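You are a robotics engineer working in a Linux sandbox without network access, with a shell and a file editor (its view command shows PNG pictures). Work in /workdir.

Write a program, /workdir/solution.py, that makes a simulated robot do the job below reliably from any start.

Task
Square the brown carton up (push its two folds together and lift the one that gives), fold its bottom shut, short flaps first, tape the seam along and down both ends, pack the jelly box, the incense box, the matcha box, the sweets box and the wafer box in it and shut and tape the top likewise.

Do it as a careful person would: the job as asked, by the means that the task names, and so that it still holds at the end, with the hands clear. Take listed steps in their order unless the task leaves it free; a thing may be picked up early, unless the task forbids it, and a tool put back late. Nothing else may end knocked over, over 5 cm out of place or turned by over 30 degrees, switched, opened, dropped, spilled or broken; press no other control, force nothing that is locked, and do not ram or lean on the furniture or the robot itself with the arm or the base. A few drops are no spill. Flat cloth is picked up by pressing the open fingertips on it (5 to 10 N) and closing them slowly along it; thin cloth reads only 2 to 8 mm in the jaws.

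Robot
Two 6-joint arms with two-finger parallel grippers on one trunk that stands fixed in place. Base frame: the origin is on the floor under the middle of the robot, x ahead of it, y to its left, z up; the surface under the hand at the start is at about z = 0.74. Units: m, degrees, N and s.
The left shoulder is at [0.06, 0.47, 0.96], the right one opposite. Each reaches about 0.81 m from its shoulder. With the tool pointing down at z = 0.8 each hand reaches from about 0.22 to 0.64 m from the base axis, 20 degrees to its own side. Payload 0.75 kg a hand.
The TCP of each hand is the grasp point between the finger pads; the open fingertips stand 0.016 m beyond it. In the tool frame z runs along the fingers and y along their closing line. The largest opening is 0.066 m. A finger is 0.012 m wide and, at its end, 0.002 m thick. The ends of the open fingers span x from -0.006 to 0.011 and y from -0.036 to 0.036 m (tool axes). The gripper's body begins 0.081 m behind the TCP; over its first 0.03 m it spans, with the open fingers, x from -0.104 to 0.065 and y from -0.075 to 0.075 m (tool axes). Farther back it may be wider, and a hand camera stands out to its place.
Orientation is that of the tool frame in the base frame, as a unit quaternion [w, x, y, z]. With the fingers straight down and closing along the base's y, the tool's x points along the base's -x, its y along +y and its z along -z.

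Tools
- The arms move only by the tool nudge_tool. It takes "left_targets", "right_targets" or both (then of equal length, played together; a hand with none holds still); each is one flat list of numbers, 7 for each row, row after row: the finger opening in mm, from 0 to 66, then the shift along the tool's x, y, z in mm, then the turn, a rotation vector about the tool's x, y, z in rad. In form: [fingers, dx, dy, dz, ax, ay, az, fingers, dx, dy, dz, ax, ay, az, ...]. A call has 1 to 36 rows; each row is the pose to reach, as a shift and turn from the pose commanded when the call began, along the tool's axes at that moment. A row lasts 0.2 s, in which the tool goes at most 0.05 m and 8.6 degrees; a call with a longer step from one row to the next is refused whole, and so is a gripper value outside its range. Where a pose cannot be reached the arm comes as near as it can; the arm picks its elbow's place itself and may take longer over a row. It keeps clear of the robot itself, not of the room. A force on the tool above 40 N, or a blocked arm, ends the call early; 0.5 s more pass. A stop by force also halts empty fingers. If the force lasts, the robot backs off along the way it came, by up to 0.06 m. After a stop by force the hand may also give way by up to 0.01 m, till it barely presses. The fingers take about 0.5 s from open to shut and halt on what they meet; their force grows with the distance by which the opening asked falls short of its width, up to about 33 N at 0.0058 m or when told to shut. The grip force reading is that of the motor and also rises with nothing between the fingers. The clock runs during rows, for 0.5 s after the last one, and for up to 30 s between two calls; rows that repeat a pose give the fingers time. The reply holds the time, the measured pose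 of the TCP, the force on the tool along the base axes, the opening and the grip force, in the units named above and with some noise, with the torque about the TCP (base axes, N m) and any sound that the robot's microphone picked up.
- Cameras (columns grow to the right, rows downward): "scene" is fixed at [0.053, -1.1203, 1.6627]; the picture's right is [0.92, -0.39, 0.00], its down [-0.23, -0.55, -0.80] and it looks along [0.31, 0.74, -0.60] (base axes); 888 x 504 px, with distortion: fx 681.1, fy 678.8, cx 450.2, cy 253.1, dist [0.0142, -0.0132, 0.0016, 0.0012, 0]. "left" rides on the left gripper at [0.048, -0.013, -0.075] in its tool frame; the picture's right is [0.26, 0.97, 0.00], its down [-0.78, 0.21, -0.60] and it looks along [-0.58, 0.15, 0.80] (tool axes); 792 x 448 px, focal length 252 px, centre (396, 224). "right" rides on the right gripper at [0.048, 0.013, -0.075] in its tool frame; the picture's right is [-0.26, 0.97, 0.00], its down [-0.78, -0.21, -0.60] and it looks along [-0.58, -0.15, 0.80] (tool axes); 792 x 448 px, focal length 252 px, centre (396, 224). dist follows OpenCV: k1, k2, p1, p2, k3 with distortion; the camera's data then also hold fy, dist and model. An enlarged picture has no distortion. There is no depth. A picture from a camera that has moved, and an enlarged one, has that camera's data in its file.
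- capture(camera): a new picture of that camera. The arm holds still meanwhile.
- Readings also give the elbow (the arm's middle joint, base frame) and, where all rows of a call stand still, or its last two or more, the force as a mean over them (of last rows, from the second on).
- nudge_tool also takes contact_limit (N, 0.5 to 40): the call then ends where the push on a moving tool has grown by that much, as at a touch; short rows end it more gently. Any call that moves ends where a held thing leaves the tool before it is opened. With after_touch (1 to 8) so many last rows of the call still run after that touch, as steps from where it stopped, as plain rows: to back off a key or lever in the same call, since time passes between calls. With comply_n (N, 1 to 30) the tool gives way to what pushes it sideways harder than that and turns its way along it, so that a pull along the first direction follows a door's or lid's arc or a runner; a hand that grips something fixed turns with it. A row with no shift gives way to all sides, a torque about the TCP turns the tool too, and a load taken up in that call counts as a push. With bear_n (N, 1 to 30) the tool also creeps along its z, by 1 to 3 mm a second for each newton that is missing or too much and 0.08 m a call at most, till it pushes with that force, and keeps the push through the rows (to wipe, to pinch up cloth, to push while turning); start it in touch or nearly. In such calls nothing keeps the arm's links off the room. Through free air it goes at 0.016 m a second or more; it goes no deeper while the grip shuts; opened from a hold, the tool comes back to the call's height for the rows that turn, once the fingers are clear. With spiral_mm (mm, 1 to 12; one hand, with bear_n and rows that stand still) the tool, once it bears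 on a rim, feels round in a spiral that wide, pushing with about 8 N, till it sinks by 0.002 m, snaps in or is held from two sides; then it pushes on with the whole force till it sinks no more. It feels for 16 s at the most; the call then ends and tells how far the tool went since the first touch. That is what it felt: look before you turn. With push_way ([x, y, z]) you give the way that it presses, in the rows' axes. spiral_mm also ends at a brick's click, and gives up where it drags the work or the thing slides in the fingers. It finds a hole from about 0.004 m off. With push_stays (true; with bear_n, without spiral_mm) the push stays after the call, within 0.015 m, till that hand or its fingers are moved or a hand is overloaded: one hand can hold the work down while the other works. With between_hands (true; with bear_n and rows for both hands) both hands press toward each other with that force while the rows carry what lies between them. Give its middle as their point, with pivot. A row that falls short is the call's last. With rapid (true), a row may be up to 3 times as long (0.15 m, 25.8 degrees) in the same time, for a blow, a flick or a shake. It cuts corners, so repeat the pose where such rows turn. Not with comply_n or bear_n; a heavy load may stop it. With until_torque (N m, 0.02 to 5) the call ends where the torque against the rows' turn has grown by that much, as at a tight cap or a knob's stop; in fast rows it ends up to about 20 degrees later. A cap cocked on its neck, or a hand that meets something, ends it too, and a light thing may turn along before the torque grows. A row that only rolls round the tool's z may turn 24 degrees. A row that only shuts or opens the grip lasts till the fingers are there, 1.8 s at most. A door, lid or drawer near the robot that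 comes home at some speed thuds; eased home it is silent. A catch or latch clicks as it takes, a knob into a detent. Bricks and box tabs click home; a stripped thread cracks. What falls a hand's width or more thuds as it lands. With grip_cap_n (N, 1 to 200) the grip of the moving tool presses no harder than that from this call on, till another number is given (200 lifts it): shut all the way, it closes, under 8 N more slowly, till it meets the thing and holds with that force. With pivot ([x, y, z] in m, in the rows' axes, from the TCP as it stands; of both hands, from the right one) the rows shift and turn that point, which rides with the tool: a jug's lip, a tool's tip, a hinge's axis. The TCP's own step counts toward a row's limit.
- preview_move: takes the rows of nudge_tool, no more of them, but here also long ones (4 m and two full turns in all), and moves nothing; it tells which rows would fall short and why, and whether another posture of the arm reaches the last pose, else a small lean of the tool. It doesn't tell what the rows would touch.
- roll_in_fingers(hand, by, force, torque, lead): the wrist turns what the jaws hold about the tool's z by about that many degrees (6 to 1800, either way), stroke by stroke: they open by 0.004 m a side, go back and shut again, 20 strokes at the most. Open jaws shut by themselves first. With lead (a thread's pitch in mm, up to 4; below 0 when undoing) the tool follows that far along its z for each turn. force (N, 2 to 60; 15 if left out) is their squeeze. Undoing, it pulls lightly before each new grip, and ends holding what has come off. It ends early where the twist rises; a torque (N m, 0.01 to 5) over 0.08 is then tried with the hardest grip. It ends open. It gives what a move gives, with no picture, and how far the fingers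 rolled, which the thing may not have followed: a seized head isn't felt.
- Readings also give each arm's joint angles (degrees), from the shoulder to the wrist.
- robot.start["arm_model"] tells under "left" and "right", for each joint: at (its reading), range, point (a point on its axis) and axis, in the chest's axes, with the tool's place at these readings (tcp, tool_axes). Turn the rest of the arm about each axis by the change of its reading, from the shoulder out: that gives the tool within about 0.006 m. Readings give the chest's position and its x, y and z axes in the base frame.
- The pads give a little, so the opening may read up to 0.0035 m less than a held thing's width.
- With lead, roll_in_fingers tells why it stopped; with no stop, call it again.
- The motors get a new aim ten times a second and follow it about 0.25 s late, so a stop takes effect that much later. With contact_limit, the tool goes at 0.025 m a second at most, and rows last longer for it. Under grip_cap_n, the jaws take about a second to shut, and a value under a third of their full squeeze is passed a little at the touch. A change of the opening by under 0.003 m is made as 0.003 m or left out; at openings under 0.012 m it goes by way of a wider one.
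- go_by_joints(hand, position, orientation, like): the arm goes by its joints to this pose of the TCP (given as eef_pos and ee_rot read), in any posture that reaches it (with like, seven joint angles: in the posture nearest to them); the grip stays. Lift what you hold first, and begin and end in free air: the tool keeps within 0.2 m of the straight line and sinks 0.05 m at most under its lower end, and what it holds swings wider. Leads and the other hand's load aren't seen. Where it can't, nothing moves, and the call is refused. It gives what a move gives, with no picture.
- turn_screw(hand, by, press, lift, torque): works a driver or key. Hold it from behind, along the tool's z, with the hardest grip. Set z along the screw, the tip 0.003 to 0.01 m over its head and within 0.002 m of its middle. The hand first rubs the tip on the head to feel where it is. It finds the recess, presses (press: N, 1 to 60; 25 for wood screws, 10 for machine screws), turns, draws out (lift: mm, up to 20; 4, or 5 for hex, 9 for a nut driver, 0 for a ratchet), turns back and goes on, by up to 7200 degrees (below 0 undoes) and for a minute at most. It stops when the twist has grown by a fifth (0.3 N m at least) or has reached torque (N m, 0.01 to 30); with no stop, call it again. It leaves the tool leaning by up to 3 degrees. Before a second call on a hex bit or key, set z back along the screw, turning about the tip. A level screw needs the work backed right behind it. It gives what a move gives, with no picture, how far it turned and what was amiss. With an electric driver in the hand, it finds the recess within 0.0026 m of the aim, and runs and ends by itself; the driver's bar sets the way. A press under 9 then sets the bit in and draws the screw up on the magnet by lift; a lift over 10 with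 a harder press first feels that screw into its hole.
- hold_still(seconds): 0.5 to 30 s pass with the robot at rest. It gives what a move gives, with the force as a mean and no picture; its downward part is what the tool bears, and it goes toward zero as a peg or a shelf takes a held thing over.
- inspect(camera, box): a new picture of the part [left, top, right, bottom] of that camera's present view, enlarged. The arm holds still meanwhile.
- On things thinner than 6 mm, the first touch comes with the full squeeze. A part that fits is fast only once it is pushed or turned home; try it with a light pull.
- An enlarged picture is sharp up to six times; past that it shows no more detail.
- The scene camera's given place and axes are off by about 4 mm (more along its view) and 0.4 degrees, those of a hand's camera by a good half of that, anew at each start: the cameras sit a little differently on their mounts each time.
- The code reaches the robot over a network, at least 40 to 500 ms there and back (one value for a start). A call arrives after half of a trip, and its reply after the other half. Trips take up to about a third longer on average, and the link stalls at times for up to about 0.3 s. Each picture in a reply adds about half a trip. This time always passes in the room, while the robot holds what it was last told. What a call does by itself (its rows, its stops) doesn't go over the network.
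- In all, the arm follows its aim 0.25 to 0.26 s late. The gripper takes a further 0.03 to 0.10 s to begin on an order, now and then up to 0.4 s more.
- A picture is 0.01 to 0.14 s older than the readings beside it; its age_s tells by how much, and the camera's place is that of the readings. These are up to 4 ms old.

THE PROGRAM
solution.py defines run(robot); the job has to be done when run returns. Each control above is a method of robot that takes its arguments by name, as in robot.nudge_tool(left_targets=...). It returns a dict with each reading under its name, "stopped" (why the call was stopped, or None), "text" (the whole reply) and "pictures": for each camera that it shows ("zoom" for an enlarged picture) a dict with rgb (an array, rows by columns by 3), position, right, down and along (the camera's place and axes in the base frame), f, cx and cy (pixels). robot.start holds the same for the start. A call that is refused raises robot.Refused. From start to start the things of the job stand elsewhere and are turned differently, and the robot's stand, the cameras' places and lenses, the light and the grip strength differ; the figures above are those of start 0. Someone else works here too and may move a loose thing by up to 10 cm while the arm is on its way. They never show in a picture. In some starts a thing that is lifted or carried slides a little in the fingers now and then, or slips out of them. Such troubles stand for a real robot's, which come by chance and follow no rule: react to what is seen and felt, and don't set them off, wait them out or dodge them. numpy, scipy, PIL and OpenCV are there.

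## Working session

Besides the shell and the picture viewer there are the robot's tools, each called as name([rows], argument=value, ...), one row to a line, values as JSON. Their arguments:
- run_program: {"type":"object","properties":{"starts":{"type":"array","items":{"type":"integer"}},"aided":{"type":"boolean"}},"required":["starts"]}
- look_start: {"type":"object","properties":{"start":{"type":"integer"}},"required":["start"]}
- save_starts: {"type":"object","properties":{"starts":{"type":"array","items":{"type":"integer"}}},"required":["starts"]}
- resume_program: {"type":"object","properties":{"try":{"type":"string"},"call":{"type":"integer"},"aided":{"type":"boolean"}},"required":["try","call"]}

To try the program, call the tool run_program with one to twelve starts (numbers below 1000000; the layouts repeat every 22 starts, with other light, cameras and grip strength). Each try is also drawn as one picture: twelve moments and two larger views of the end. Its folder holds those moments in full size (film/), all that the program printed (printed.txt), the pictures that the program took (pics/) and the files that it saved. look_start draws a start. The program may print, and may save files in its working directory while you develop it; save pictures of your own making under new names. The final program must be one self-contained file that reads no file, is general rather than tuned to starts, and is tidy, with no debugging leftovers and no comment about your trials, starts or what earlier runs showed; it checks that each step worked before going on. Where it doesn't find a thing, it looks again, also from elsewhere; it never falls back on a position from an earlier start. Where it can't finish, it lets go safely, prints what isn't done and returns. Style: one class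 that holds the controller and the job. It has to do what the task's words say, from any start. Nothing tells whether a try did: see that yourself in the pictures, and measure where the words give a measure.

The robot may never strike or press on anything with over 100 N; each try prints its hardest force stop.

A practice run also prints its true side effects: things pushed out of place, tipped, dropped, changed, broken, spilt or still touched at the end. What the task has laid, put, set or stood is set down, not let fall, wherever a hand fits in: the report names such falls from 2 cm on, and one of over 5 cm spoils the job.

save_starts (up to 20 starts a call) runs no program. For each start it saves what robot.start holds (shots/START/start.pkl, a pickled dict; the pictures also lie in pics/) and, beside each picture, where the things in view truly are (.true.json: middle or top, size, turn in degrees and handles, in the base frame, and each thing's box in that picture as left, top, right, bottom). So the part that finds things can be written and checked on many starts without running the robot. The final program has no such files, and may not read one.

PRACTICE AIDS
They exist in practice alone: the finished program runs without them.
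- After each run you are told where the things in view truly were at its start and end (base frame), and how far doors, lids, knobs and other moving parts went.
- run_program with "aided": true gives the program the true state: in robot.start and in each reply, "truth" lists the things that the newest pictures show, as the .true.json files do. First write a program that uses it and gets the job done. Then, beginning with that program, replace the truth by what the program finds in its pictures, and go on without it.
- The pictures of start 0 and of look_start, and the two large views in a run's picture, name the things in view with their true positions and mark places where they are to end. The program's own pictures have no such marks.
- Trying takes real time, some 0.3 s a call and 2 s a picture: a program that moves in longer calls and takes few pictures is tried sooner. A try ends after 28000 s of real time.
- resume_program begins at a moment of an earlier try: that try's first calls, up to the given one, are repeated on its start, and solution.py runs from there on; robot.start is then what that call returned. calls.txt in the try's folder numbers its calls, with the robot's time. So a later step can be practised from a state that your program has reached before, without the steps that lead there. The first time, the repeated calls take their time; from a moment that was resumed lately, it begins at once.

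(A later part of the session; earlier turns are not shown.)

run_program(starts=[2], aided=true)

```text
start 2: the program ran to its end; ended at 5 s after 7 calls; force stops 0; side effects: none; picture: runs/003_start2/film.png
truly, at the start (base frame, m): brown carton middle [0.406, -0.371, 0.742], turned -95.0 degrees; jelly box middle [0.28, -0.028, 0.756], turned -134.0 degrees; brown carton inside top [0.361, -0.367, 0.818], turned -95.0 degrees; incense box middle [0.587, -0.158, 0.754], turned -89.0 degrees; matcha box middle [0.398, -0.061, 0.759], turned 103.0 degrees; sweets box middle [0.378, 0.094, 0.756], turned 37.0 degrees; wafer box middle [0.319, -0.172, 0.758], turned -79.0 degrees; brown carton front bottom flap middle [0.317, -0.363, 0.742], turned to 0.0 degrees (shut 90.0, open 0.0); brown carton left bottom flap middle [0.324, -0.329, 0.748], turned to 0.0 degrees (shut 90.0, open 0.0); brown carton left wall middle [0.408, -0.336, 0.748], turned to 2.0 degrees (shut 90.0, open 0.0); brown carton back bottom flap middle [0.305, -0.513, 0.751], turned to 0.0 degrees (shut 90.0, open 0.0); brown carton back wall middle [0.394, -0.52, 0.751], turned to 178.0 degrees (shut 90.0, open 0.0); brown carton right bottom flap middle [0.306, -0.548, 0.744], turned to -0.0 degrees (shut 90.0, open 0.0); brown carton right wall middle [0.391, -0.555, 0.744], turned to 2.0 degrees (shut 90.0, open 0.0); brown carton front top flap middle [0.494, -0.378, 0.742], turned to 0.0 degrees (shut 90.0, open 0.0); brown carton left top flap middle [0.493, -0.342, 0.748], turned to 0.0 degrees (shut 90.0, open 0.0)
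truly, at the end (base frame, m): brown carton middle [0.406, -0.371, 0.742], turned -95.0 degrees; jelly box middle [0.28, -0.028, 0.756], turned -134.0 degrees; brown carton inside top [0.361, -0.367, 0.818], turned -95.0 degrees; incense box middle [0.587, -0.158, 0.754], turned -89.0 degrees; matcha box middle [0.398, -0.061, 0.759], turned 103.0 degrees; sweets box middle [0.378, 0.094, 0.756], turned 37.0 degrees; wafer box middle [0.319, -0.172, 0.758], turned -79.0 degrees; brown carton back wall middle [0.394, -0.52, 0.751], turned to 178.0 degrees (shut 90.0, open 0.0); brown carton back bottom flap middle [0.305, -0.513, 0.751], turned to 0.0 degrees (shut 90.0, open 0.0); brown carton right wall middle [0.391, -0.555, 0.744], turned to 2.0 degrees (shut 90.0, open 0.0); brown carton right bottom flap middle [0.306, -0.548, 0.744], turned to -0.0 degrees (shut 90.0, open 0.0); brown carton back top flap middle [0.482, -0.527, 0.751], turned to 0.0 degrees (shut 90.0, open 0.0); brown carton right top flap middle [0.476, -0.562, 0.744], turned to -0.0 degrees (shut 90.0, open 0.0); brown carton front bottom flap middle [0.317, -0.363, 0.742], turned to 0.0 degrees (shut 90.0, open 0.0); red tape gun middle [0.366, -0.735, 0.769], turned -11.0 degrees; brown carton left wall middle [0.408, -0.336, 0.748], turned to 2.0 degrees (shut 90.0, open 0.0)
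truly, parts that move: brown carton front bottom flap turns from 90 (shut) to 0 (open) degrees: 0 at the start, 0 to 0 on the way, 0 at the end; brown carton left bottom flap turns from 90 (shut) to 0 (open) degrees: 0 at the start, 0 to 0 on the way, 0 at the end; brown carton left wall turns from 90 (shut) to 0 (open) degrees: 2 at the start, 2 to 2 on the way, 2 at the end; brown carton back bottom flap turns from 90 (shut) to 0 (open) degrees: 0 at the start, 0 to 0 on the way, 0 at the end; brown carton back wall turns from 90 (shut) to 0 (open) degrees: 178 at the start, 178 to 178 on the way, 178 at the end; brown carton right bottom flap turns from 90 (shut) to 0 (open) degrees: -0 at the start, -0 to -0 on the way, -0 at the end; brown carton right wall turns from 90 (shut) to 0 (open) degrees: 2 at the start, 2 to 2 on the way, 2 at the end; brown carton front top flap turns from 90 (shut) to 0 (open) degrees: 0 at the start, 0 to 0 on the way, 0 at the end
.208, 0.138], 'yaw': -95.0}, {'name': 'incense box', 'centre': [0.587, -0.158, 0.754], 'size': [0.1, 0.038, 0.028], 'yaw': -89.0, 'tilt': 0, 'foot_top_z': [0.74, 0.768]}, {'name': 'matcha box', 'centre': [0.398, -0.061, 0.759], 'size': [0.075, 0.05, 0.038], 'yaw': 103.0, 'tilt': 0, 'foot_top_z': [0.74, 0.778]}, {'name': 'sweets box', 'centre': [0.378, 0.094, 0.756], 'size': [0.07, 0.048, 0.032], 'yaw': 37.0, 'tilt': 0, 'foot_top_z': [0.74, 0.772]}, {'name': 'wafer box', 'centre': [0.319, -0.172, 0.758], 'size': [0.085, 0.05, 0.036], 'yaw': -79.0, 'tilt': 0, 'foot_top_z': [0.74, 0.776]}, {'name': 'brown carton back wall', 'centre': [0.394, -0.52, 0.751], 'moves': 'turns', 'axis': [-1.0, 0.08, 0.0], 'pivot': [0.385, -0.63, 0.749], 'now': 178.0, 'shut_open': [90.0, 0.0]}, {'name': 'brown carton back bottom flap',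 'centre': [0.305, -0.513, 0.751], 'handles': [[0.273, -0.546, 0.751]], 'moves': 'turns', 'axis': [-0.08, -1.0, 0.0], 'pivot': [0.343, -0.516, 0.751], 'now': 0.0, 'shut_open': [90.0, 0.0]}, {'name': 'brown carton right wall', 'centre': [0.391, -0.555, 0.744], 'moves': 'turns', 'axis': [-1.0, 0.08, 0.0], 'pivot': [0.397, -0.48, 0.743], 'now': 2.0, 'shut_open': [90.0, 0.0]}, {'name': 'brown carton right bottom flap', 'centre': [0.306, -0.548, 0.744], 'handles': [[0.278, -0.522, 0.744]], 'moves': 'turns', 'axis': [0.08, 1.0, -0.03], 'pivot': [0.344, -0.551, 0.744], 'now': -0.0, 'shut_open': [90.0, 0.0]}, {'name': 'brown carton back top flap', 'centre': [0.482, -0.527, 0.751], 'handles': [[0.512, -0.529, 0.751]], 'moves': 'turns', 'axis': [0.08, 1.0, 0.0], 'pivot': [0.444, -0.524, 0.751], 'now': 0.0, 'shut_open': [90.0, 0.0]}, {'name': 'brown carton right top flap', 'centre': [0.476, -0.562, 0.744], 'handles': [[0.505, -0.564, 0.744]], 'moves': 'turns', 'axis': [-0.08, -1.0, 0.03], 'pivot': [0.438, -0.559, 0.744], 'now': -0.0, 'shut_open': [90.0, 0.0]}, {'name': 'brown carton front bottom flap', 'centre': [0.317, -0.363, 0.742], 'handles': [[0.29, -0.326, 0.742]], 'moves': 'turns', 'axis': [0.08, 1.0, 0.0], 'pivot': [0.355, -0.367, 0.742], 'now': 0.0, 'shut_open': [90.0, 0.0]}, {'name': 'red tape gun', 'centre': [0.366, -0.735, 0.769], 'size': [0.307, 0.125, 0.058], 'yaw': -11.0, 'tilt': 0, 'foot_top_z': [0.74, 0.798], 'handles': [[0.271, -0.735, 0.769]]}, {'name': 'brown carton left wall', 'centre': [0.408, -0.336, 0.748], 'moves': 'turns', 'axis': [-1.0, 0.08, 0.0], 'pivot': [0.402, -0.41, 0.749], 'now': 2.0, 'shut_open': [90.0, 0.0]}], 'pictures': {}}
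```

```bash
cd /workdir; ls -R runs/003_start2; cat runs/003_start2/calls.txt; cut -c1-420 runs/003_start2/printed.txt | grep -v "^{'name" | head -120
```

```text
runs/003_start2:
calls.txt
card.png
card1.png
card2.png
carton.png
film
film.png
pics
printed.txt
solution.py

runs/003_start2/film:
00_0s.png
01_0s.png
02_0s.png
03_0s.png
04_0s.png
05_0s.png
06_5s.png
07_5s.png
08_5s.png
09_5s.png
10_5s.png
11_5s.png

runs/003_start2/pics:
000_left.json
000_left.png
000_right.json
000_right.png
000_scene.json
000_scene.png
001_zoom.json
001_zoom.png
002_zoom.json
002_zoom.png
003_zoom.json
003_zoom.png
004_zoom.json
004_zoom.png
005_right.json
005_right.png
1 0.2 s inspect
2 0.9 s inspect
3 1.6 s inspect
4 2.3 s inspect
5 3.0 s capture
6 4.5 s nudge_tool
7 4.7 s preview_move
['Refused', 'start']
1.53 times; it has an f, cx and cy of its own
{'position': array([-0.0219, -0.9333,  1.3861]), 'right': array([ 0.8199, -0.5726,  0.    ]), 'down': array([-0.3547, -0.5079, -0.785 ]), 'along': array([ 0.4495,  0.6436, -0.6195]), 'f': 1039.0, 'cx': 195.9, 'cy': 387.1, 'age_s': 0.098} (505, 888, 3)
2.52 times; it has an f, cx and cy of its own
{'position': array([-0.0219, -0.9333,  1.3861]), 'right': array([ 0.8199, -0.5726,  0.    ]), 'down': array([-0.3547, -0.5079, -0.785 ]), 'along': array([ 0.4495,  0.6436, -0.6195]), 'f': 1714.8, 'cx': -182.6, 'cy': 638.7, 'age_s': 0.094} (505, 888, 3)
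1.87 times; it has an f, cx and cy of its own
{'position': array([-0.0219, -0.9333,  1.3861]), 'right': array([ 0.8199, -0.5726,  0.    ]), 'down': array([-0.3547, -0.5079, -0.785 ]), 'along': array([ 0.4495,  0.6436, -0.6195]), 'f': 1271.7, 'cx': 40.9, 'cy': 361.2, 'age_s': 0.106} (505, 888, 3)
1.78 times; it has an f, cx and cy of its own
{'position': array([-0.0219, -0.9333,  1.3861]), 'right': array([ 0.8199, -0.5726,  0.    ]), 'down': array([-0.3547, -0.5079, -0.785 ]), 'along': array([ 0.4495,  0.6436, -0.6195]), 'f': 1209.7, 'cx': 320.6, 'cy': 59.0, 'age_s': 0.108} (505, 888, 3)
dict_keys(['stopped', 'text', 'taken', 'truth', 'pictures'])
dict_keys(['stopped', 'text', 'clock', 'left_eef_pos', 'left_ee_rot', 'left_ft_force', 'left_moment', 'left_opening', 'left_grip_force', 'left_joint angles', 'left_elbow', 'right_eef_pos', 'right_ee_rot', 'right_ft_force', 'right_moment', 'right_opening', 'right_grip_force', 'right_joint angles', 'right_elbow', "right joints allow a turn about the tool's z of", 'chest position', 'chest axes', 'truth', 'pictures']) cl
left_eef_pos: [0.2845, -0.0528, 0.9416]
left_ee_rot: [-0.004, 0.001, 1.0, 0.009]
left_ft_force: [3.0, -10.1, 1.9]
left_moment: [0.2, 0.04, 0.03]
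left_opening: 0.0661
left_grip_force: 0.0
left_joint angles: [66.8, 53.8, 0.0, 26.3, 0.0, 101.0, 66.6]
left_elbow: [0.1692, 0.2149, 1.089]
right_eef_pos: [0.354, -0.5273, 1.0014]
right_ee_rot: [-0.009, -0.002, 1.0, 0.002]
right_ft_force: [-7.4, 1.4, -5.5]
right_moment: [-0.06, -0.15, 0.0]
right_opening: 0.0661
right_grip_force: 0.1
right_joint angles: [-11.0, -9.3, 0.0, 111.7, -0.1, 78.6, -11.2]
right_elbow: [0.0699, -0.4719, 1.266]
right joints allow a turn about the tool's z of: [180.0, -160.0]
chest position: [-0.0001, -0.0001, 0.96]
chest axes: [[1.0, 0.0, 0.0], [0.0, 1.0, 0.0], [0.0, 0.0, 1.0]] dict_keys([])
{'stopped': None, 'text': 'right hand would fall short: row 2, 3 (row 2: the arm is stretched; short by 0.256 m and 0.0 degrees; another posture of the arm reaches the last pose)', 'right hand would fall short': 'row 2, 3 (row 2: the arm is stretched; short by 0.256 m and 0.0 degrees; another posture of the arm reaches the last pose)', 'truth': [{'name': 'brown carton', 'centre': [0.406, -0.371, 0.742], 'size': [0.22
```

View /workdir/runs/003_start2/card.png

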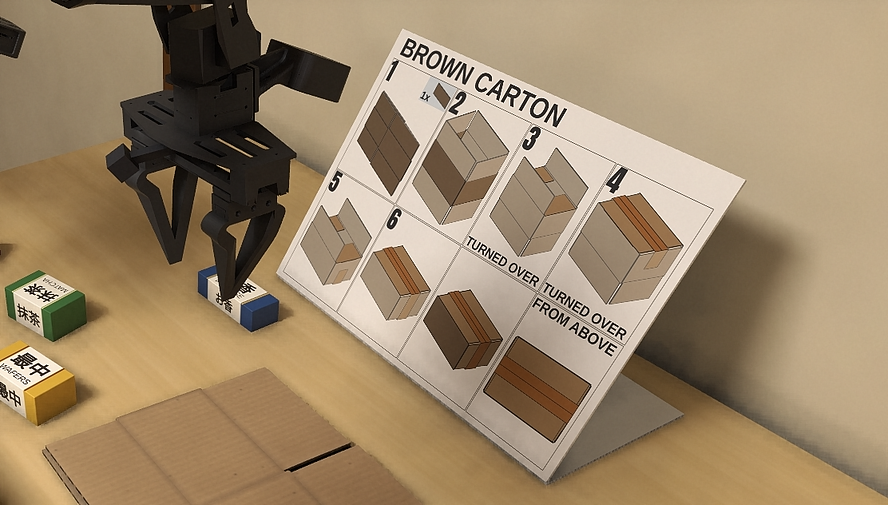

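View /workdir/runs/003_start2/film.png

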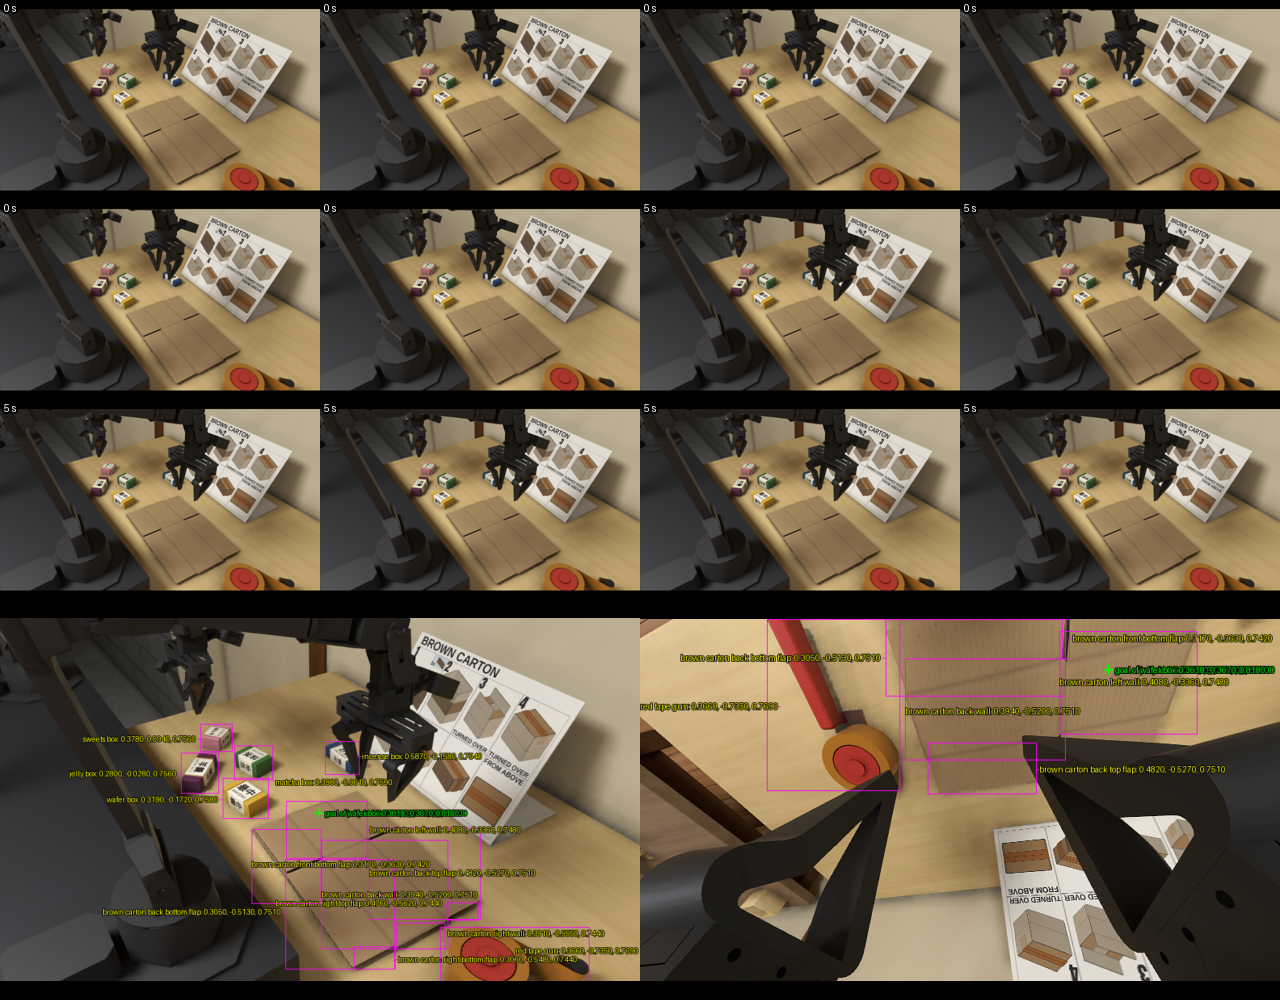

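```bash
cd /workdir; python3 - <<'E'
import pickle,numpy as np
np.set_printoptions(precision=4,suppress=True,linewidth=160)
from scipy.spatial.transform import Rotation as R
for i in [0,1,2,3,5,10]:
    s=pickle.load(open(f'shots/{i}/start.pkl','rb'))
    print(i,s['chest position'],s['left_eef_pos'],s['right_eef_pos'],s['left_joint angles'],s['right_joint angles'])
    for h in ['left','right']:
        m=s['arm_model'][h]
        P=np.array(m['point']+[m['tcp']]);A=np.array(m['axis']);T=np.array(m['tool_axes'])
        # undo rotations
        at=np.array(m['at'])
        for j in range(6,-1,-1):
            if j==2: continue
            r=R.from_rotvec(-np.radians(at[j])*A[j]/np.linalg.norm(A[j]))
            P[j+1:]=r.apply(P[j+1:]-P[j])+P[j]; 
            if j<6: A[j+1:]=r.apply(A[j+1:])
            T=r.apply(T)
        if i<2: print(h);print(P);print(A);print(T)
    p=s['pictures']
    print('  scene',p['scene']['position'],p['scene']['f'],p['scene']['rgb'].shape,p['scene'].get('dist'),'hand f',p['left']['f'],p['right']['f'],p['left']['rgb'].shape,p['left'].get('dist'))
E
python3 - <<'E'
import pickle,numpy as np
for i in range(22):
    s=pickle.load(open(f'/workdir/shots/{i}/start.pkl','rb'));p=s['pictures']
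    print(i,p['scene']['position'],p['scene']['along'],p['scene']['f'],p['left']['f'],p['right']['f'],s['left_eef_pos'],s['right_eef_pos'],s['arm_model']['left']['point'][1])
E
```

```text
0 [-0.0001, -0.0001, 0.96] [0.288, 0.0376, 1.0481] [0.3856, -0.3727, 0.9825] [62.2, 28.7, 0.0, 51.1, 0.0, 101.0, 62.1] [16.7, -1.4, 0.0, 106.6, 0.0, 75.3, 16.6]
left
[[ 0.06    0.47   -0.048 ]
 [ 0.06    0.47    0.    ]
 [ 0.06    0.47    0.    ]
 [ 0.1196  0.4699  0.3   ]
 [ 0.1195  0.47    0.5   ]
 [ 0.1196  0.47    0.6   ]
 [ 0.1197  0.47    0.7047]
 [ 0.1196  0.47    0.7997]]
[[ 0.      0.     -1.    ]
 [-0.0001  1.      0.    ]
 [ 0.      0.      0.    ]
 [-0.0001  1.      0.    ]
 [-0.0001  0.0001 -1.    ]
 [ 0.      1.      0.    ]
 [-0.     -0.     -1.    ]]
[[ 1.     -0.0008  0.0007]
 [ 0.0007  1.     -0.    ]
 [-0.0008  0.      1.    ]]
right
[[ 0.06   -0.47   -0.0481]
 [ 0.06   -0.47    0.    ]
 [ 0.06   -0.47    0.    ]
 [ 0.1196 -0.47    0.3   ]
 [ 0.1195 -0.47    0.4999]
 [ 0.1195 -0.47    0.6   ]
 [ 0.1195 -0.47    0.7048]
 [ 0.1195 -0.47    0.7998]]
[[ 0.      0.      1.    ]
 [-0.0001  1.      0.    ]
 [ 0.      0.      0.    ]
 [-0.0001  1.      0.    ]
 [ 0.     -0.      1.    ]
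 [-0.0001  1.     -0.    ]
 [ 0.0001 -0.      1.    ]]
[[ 1.      0.001   0.0007]
 [-0.0009  1.      0.    ]
 [-0.0007 -0.      1.    ]]
  scene [ 0.053  -1.1203  1.6627] 681.1 (504, 888, 3) [ 0.0142 -0.0132  0.0016  0.0012  0.    ] hand f 252.2 252.2 (448, 792, 3) None
1 [0.0, 0.0, 0.9598] [0.2872, 0.04, 1.067] [0.4714, -0.3653, 0.9696] [62.1, 29.4, 0.0, 46.2, 0.0, 105.3, 62.0] [14.3, 14.8, 0.0, 87.8, -0.1, 78.1, 14.2]
left
[[ 0.06    0.47   -0.048 ]
 [ 0.06    0.47    0.    ]
 [ 0.06    0.47    0.    ]
 [ 0.1195  0.47    0.3   ]
 [ 0.1195  0.4699  0.5   ]
 [ 0.1195  0.47    0.6   ]
 [ 0.1196  0.47    0.7048]
 [ 0.1194  0.47    0.7999]]
[[ 0.      0.     -1.    ]
 [ 0.      1.      0.    ]
 [ 0.      0.      0.    ]
 [ 0.      1.     -0.    ]
 [-0.0001  0.     -1.    ]
 [-0.      1.      0.0001]
 [ 0.      0.0001 -1.    ]]
[[ 1.     -0.0007  0.0008]
 [ 0.0007  1.      0.0001]
 [-0.0008 -0.0001  1.    ]]
right
[[ 0.06   -0.47   -0.0481]
 [ 0.06   -0.47    0.    ]
 [ 0.06   -0.47    0.    ]
 [ 0.1196 -0.47    0.3   ]
 [ 0.1196 -0.47    0.5   ]
 [ 0.1196 -0.47    0.6   ]
 [ 0.1196 -0.47    0.7048]
 [ 0.1195 -0.47    0.7998]]
[[ 0.      0.      1.    ]
 [ 0.      1.      0.    ]
 [ 0.      0.      0.    ]
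 [ 0.      1.      0.    ]
 [ 0.0001  0.0001  1.    ]
 [-0.      1.      0.    ]
 [ 0.0001 -0.0001  1.    ]]
[[ 1.      0.0008  0.0007]
 [-0.0008  1.     -0.    ]
 [-0.0007 -0.0001  1.    ]]
  scene [ 0.2581 -0.8988  1.5398] 656.0 (504, 888, 3) [ 0.0142 -0.0132  0.0016  0.0012  0.    ] hand f 252.2 252.2 (448, 792, 3) None
2 [-0.0001, -0.0001, 0.96] [0.2847, -0.0528, 0.9432] [0.3552, -0.4109, 1.0037] [66.8, 53.9, 0.0, 25.7, 0.0, 101.4, 66.6] [11.3, -9.5, 0.0, 111.4, 0.0, 78.5, 11.2]
  scene [-0.0219 -0.9333  1.3861] 681.1 (504, 888, 3) [ 0.0142 -0.0132  0.0016  0.0012  0.    ] hand f 252.2 252.2 (448, 792, 3) None
3 [-0.0001, 0.0002, 0.96] [0.409, 0.5604, 0.9311] [0.3118, -0.4364, 1.0747] [-14.5, 6.5, 0.0, 107.1, -0.1, 68.5, -14.5] [7.7, -19.5, 0.0, 107.3, -0.1, 92.7, 7.6]
  scene [-0.0732  0.5238  1.7753] 681.1 (504, 888, 3) [ 0.0142 -0.0132  0.0016  0.0012  0.    ] hand f 252.2 252.2 (448, 792, 3) None
5 [0.0001, 0.0, 0.9599] [0.3184, 0.1557, 1.0699] [0.3851, -0.1609, 0.9779] [50.6, 10.0, 0.0, 75.4, -0.1, 95.4, 50.5] [43.5, 19.2, 0.0, 79.6, 0.0, 82.0, 43.3]
  scene [ 0.2591 -0.7908  1.3621] 681.1 (504, 888, 3) [ 0.0142 -0.0132  0.0016  0.0012  0.    ] hand f 252.2 252.2 (448, 792, 3) None
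10 [-0.0, -0.0001, 0.96] [0.3349, 0.7063, 1.0046] [0.3725, -0.1906, 1.0025] [-40.7, 2.9, 0.0, 97.2, 0.0, 82.1, -40.7] [41.9, 12.7, 0.0, 84.5, 0.0, 83.5, 41.7]
  scene [-0.0602  0.718   1.6509] 572.5 (504, 888, 3) [ 0.0142 -0.0132  0.0016  0.0012  0.    ] hand f 252.2 252.2 (448, 792, 3) None
0 [ 0.053  -1.1203  1.6627] [ 0.3135  0.7364 -0.5996] 681.1 252.2 252.2 [0.288, 0.0376, 1.0481] [0.3856, -0.3727, 0.9825] [0.06, 0.47, 0.0]
1 [ 0.2581 -0.8988  1.5398] [ 0.28    0.645  -0.7111] 656.0 252.2 252.2 [0.2872, 0.04, 1.067] [0.4714, -0.3653, 0.9696] [0.06, 0.47, 0.0]
2 [-0.0219 -0.9333  1.3861] [ 0.4495  0.6436 -0.6195] 681.1 252.2 252.2 [0.2847, -0.0528, 0.9432] [0.3552, -0.4109, 1.0037] [0.06, 0.47, 0.0]
3 [-0.0732  0.5238  1.7753] [ 0.3402 -0.6146 -0.7117] 681.1 252.2 252.2 [0.409, 0.5604, 0.9311] [0.3118, -0.4364, 1.0747] [0.06, 0.47, 0.0]
4 [ 0.2088 -0.8588  1.4688] [ 0.2167  0.6349 -0.7416] 618.0 252.2 252.2 [0.3543, 0.0021, 0.9903] [0.4295, -0.3407, 0.9736] [0.06, 0.47, 0.0]
5 [ 0.2591 -0.7908  1.3621] [ 0.2761  0.7168 -0.6403] 681.1 252.2 252.2 [0.3184, 0.1557, 1.0699] [0.3851, -0.1609, 0.9779] [0.06, 0.47, 0.0]
6 [ 0.0062 -0.8719  1.8644] [ 0.3089  0.5436 -0.7804] 681.1 252.2 252.2 [0.3361, 0.1111, 1.0035] [0.3241, -0.1429, 1.0497] [0.06, 0.47, 0.0]
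7 [ 0.1444 -0.8982  1.4105] [ 0.3235  0.7016 -0.6349] 659.6 252.2 252.2 [0.35, 0.0513, 0.9864] [0.3656, -0.3676, 1.0657] [0.06, 0.47, 0.0]
8 [ 0.377  -0.7302  1.5212] [ 0.0929  0.629  -0.7718] 681.1 252.2 252.2 [0.3203, 0.1516, 1.0311] [0.3265, -0.1362, 1.0477] [0.06, 0.47, 0.0]
9 [ 0.2275 -0.8427  1.4019] [ 0.262   0.7308 -0.6303] 667.4 252.2 252.2 [0.2895, 0.019, 1.0604] [0.3483, -0.2322, 1.0606] [0.06, 0.47, 0.0]
10 [-0.0602  0.718   1.6509] [ 0.4675 -0.4867 -0.738 ] 572.5 252.2 252.2 [0.3349, 0.7063, 1.0046] [0.3725, -0.1906, 1.0025] [0.06, 0.47, 0.0]
11 [ 0.2036 -0.9434  1.3963] [ 0.2982  0.7572 -0.5811] 616.8 252.2 252.2 [0.2864, 0.0473, 1.0532] [0.3988, -0.3374, 1.0689] [0.06, 0.47, 0.0]
12 [-0.4521 -1.0664  1.9206] [ 0.5018  0.5721 -0.6488] 681.1 252.2 252.2 [0.3435, 0.0848, 0.985] [0.4502, -0.273, 0.9763] [0.06, 0.47, 0.0]
13 [ 0.3174 -0.7429  1.4517] [ 0.156   0.6576 -0.737 ] 630.9 252.2 252.2 [0.3379, 0.1067, 1.0316] [0.3862, -0.1605, 0.981] [0.06, 0.47, 0.0]
14 [ 0.0221 -0.9479  1.6517] [ 0.3337  0.6919 -0.6402] 681.1 252.2 252.2 [0.3387, 0.1032, 1.0306] [0.3603, -0.2123, 1.0303] [0.06, 0.47, 0.0]
15 [0.3868 0.6368 1.3559] [ 0.1394 -0.7995 -0.5843] 587.1 252.2 252.2 [0.3512, 0.0449, 0.9882] [0.4284, -0.3456, 1.0476] [0.06, 0.47, 0.0]
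16 [ 0.1954 -0.8208  1.5164] [ 0.2772  0.6675 -0.6911] 614.2 252.2 252.2 [0.3499, 0.0537, 0.9781] [0.4225, -0.3161, 1.0335] [0.06, 0.47, 0.0]
17 [ 0.2237 -1.2418  1.6622] [ 0.2     0.7317 -0.6516] 681.1 252.2 252.2 [0.3848, 0.6265, 0.9342] [0.356, -0.3481, 1.0725] [0.06, 0.47, 0.0]
18 [7.0000e-04 2.4410e-01 1.6349e+00] [ 0.3922 -0.4736 -0.7886] 601.2 252.2 252.2 [0.347, 0.0705, 0.9933] [0.367, -0.3686, 1.0379] [0.06, 0.47, 0.0]
19 [ 0.1115 -0.8421  1.4102] [ 0.4399  0.6786 -0.5882] 681.1 252.2 252.2 [0.2712, 0.1034, 1.0722] [0.3534, -0.2243, 1.0253] [0.06, 0.47, 0.0]
20 [ 0.0585 -1.0365  1.6396] [ 0.331   0.6757 -0.6587] 681.1 252.2 252.2 [0.3517, 0.0377, 0.9901] [0.3964, -0.3176, 1.0696] [0.06, 0.47, 0.0]
21 [-0.0528  0.5494  1.7479] [ 0.3636 -0.5366 -0.7615] 681.1 252.2 252.2 [0.3722, 0.6537, 0.9708] [0.4588, -0.2833, 0.995] [0.06, 0.47, 0.0]
```

View /workdir/v/b.png

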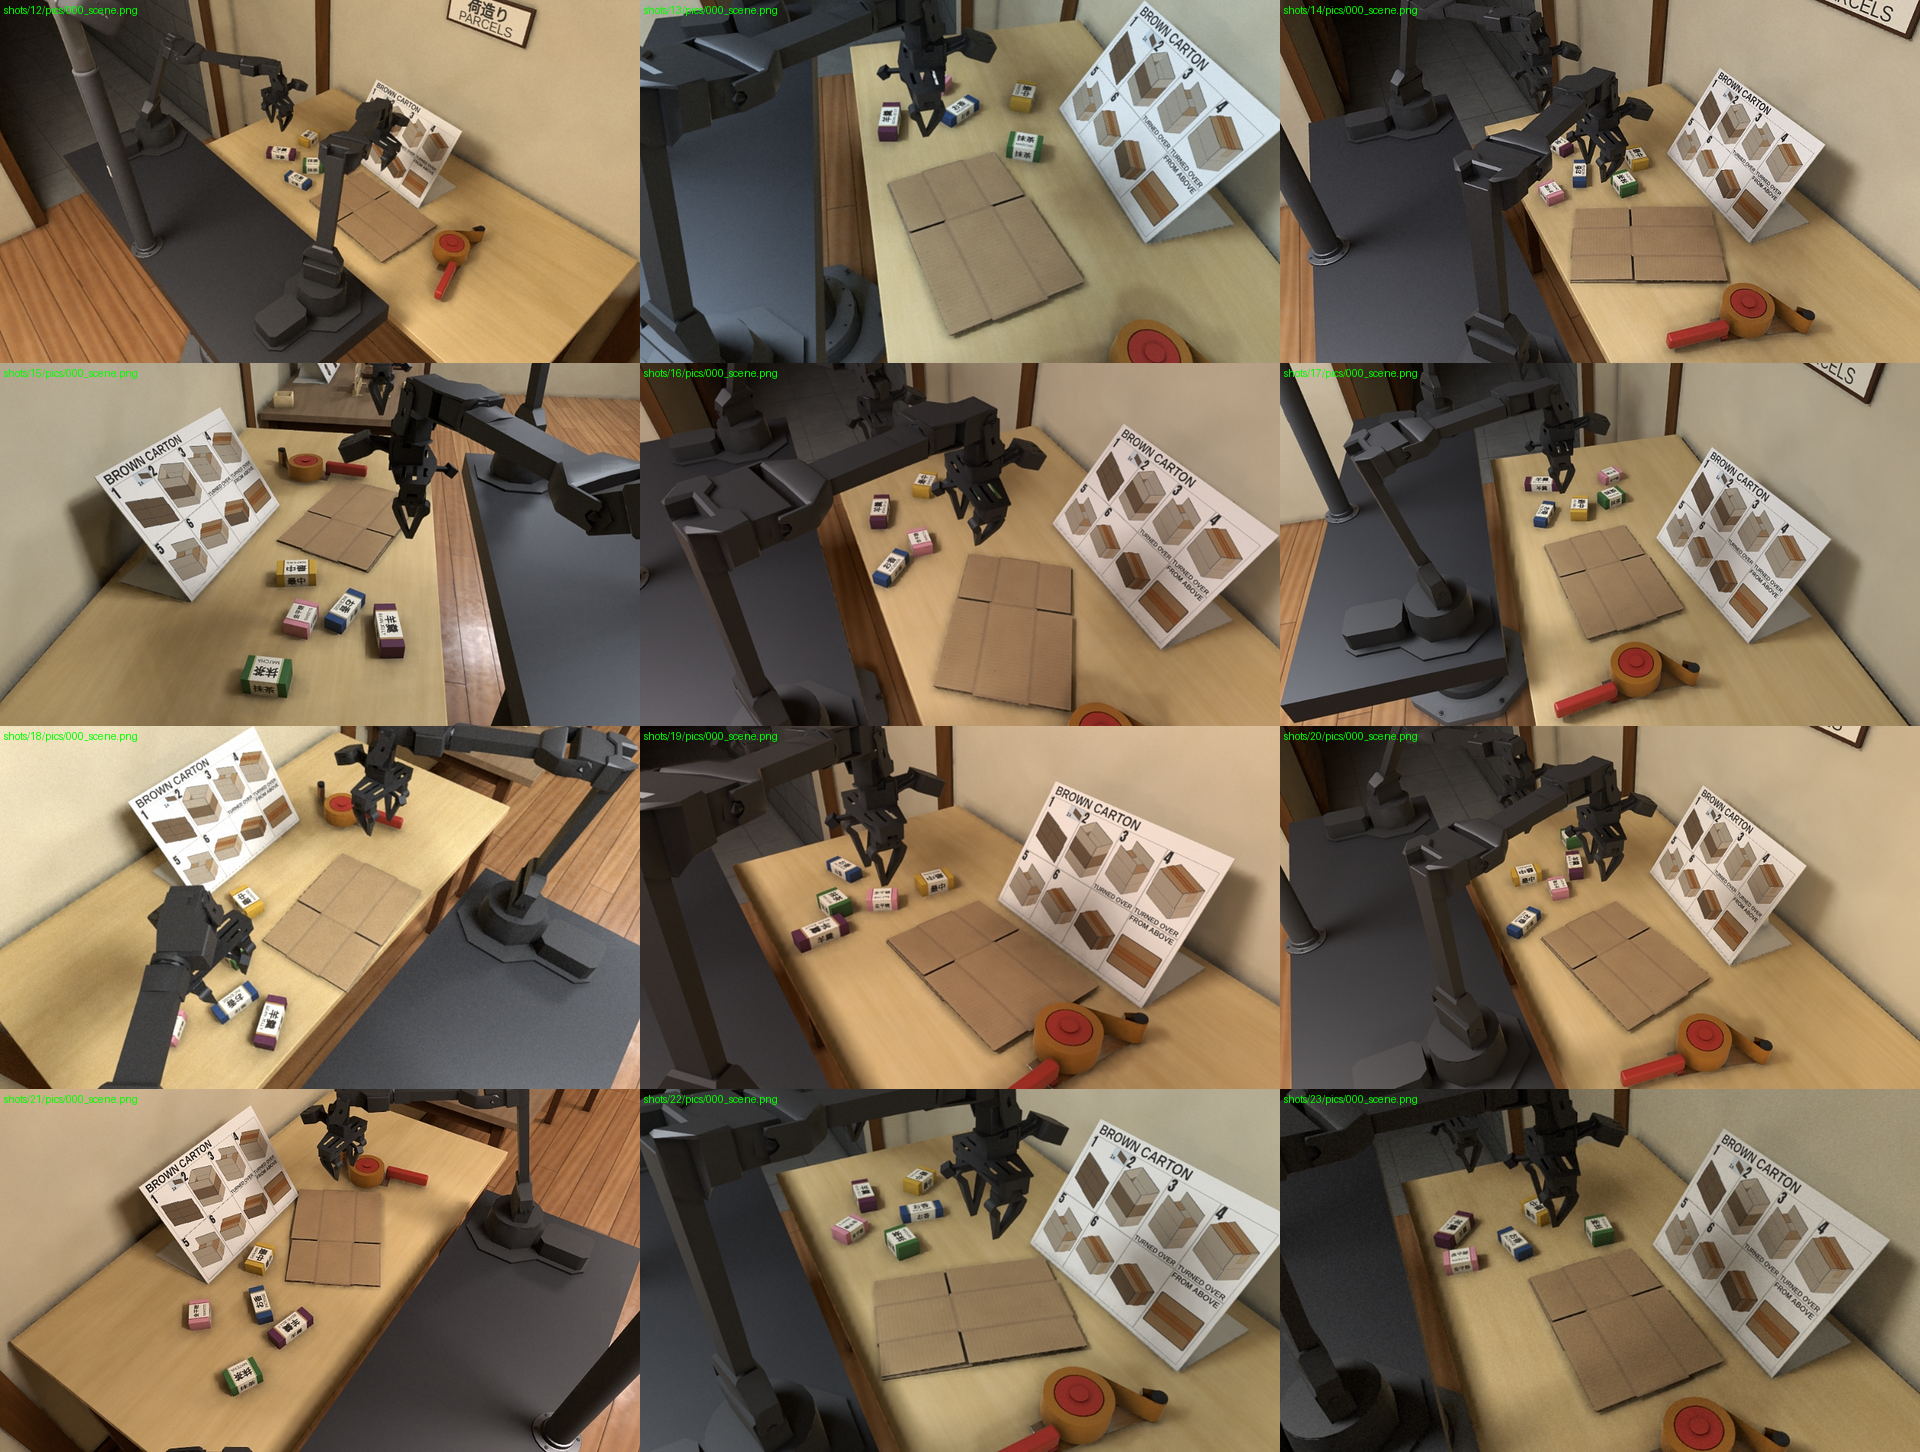

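```bash
cd /workdir; cat > topv.py <<'E'
import pickle,numpy as np,cv2
def project(p,X):
    d=np.asarray(X,float)-p['position']
    x=d@p['right'];y=d@p['down'];z=np.maximum(d@p['along'],1e-6)
    x=x/z;y=y/z
    if 'dist' in p:
        k1,k2,p1,p2,k3=p['dist'];r2=np.minimum(x*x+y*y,1.5)
        s=1+k1*r2+k2*r2**2+k3*r2**3
        x,y=x*s+2*p1*x*y+p2*(r2+2*x*x),y*s+p1*(r2+2*y*y)+2*p2*x*y
    return np.stack([p['f']*x+p['cx'],p.get('fy',p['f'])*y+p['cy']],-1)
def top(p,z=0.74,xr=(0.1,1.0),yr=(-1.05,0.6),res=0.003,grid=True):
    xs=np.arange(xr[1],xr[0],-res);ys=np.arange(yr[1],yr[0],-res)
    X,Y=np.meshgrid(xs,ys,indexing='ij')
    uv=project(p,np.stack([X,Y,np.full_like(X,z)],-1)).astype(np.float32)
    im=cv2.remap(p['rgb'],uv[...,0],uv[...,1],cv2.INTER_LINEAR)
    if grid:
        for x in np.arange(0,1.1,0.1):
            for y in np.arange(-1.1,0.7,0.1):
                cv2.circle(im,(int((yr[1]-y)/res),int((xr[1]-x)/res)),3 if abs(y)<1e-6 or abs(x-.5)<1e-6 else 1,(0,0,255),-1)
    return im
E
python3 - <<'E'
import sys;sys.path.insert(0,'/workdir')
from topv import *
from PIL import Image
ims=[]
for i in range(22):
    best=None
    acc=[]
    for j in (i,i+22):
        if j<40: acc.append(top(pickle.load(open(f'/workdir/shots/{j}/start.pkl','rb'))['pictures']['scene'],res=0.0035))
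    im=acc[0]
    if len(acc)>1:
        m=(im.astype(int).sum(-1)<200)&(acc[1].astype(int).sum(-1)>200); im[m]=acc[1][m]
    cv2.putText(im,str(i),(5,20),0,0.7,(0,255,0),2);ims.append(im)
while len(ims)%4: ims.append(ims[0]*0)
Image.fromarray(np.vstack([np.hstack(ims[k:k+4]) for k in range(0,len(ims),4)])).save('/workdir/v/a.png')
E
```

```text
(no output)
```

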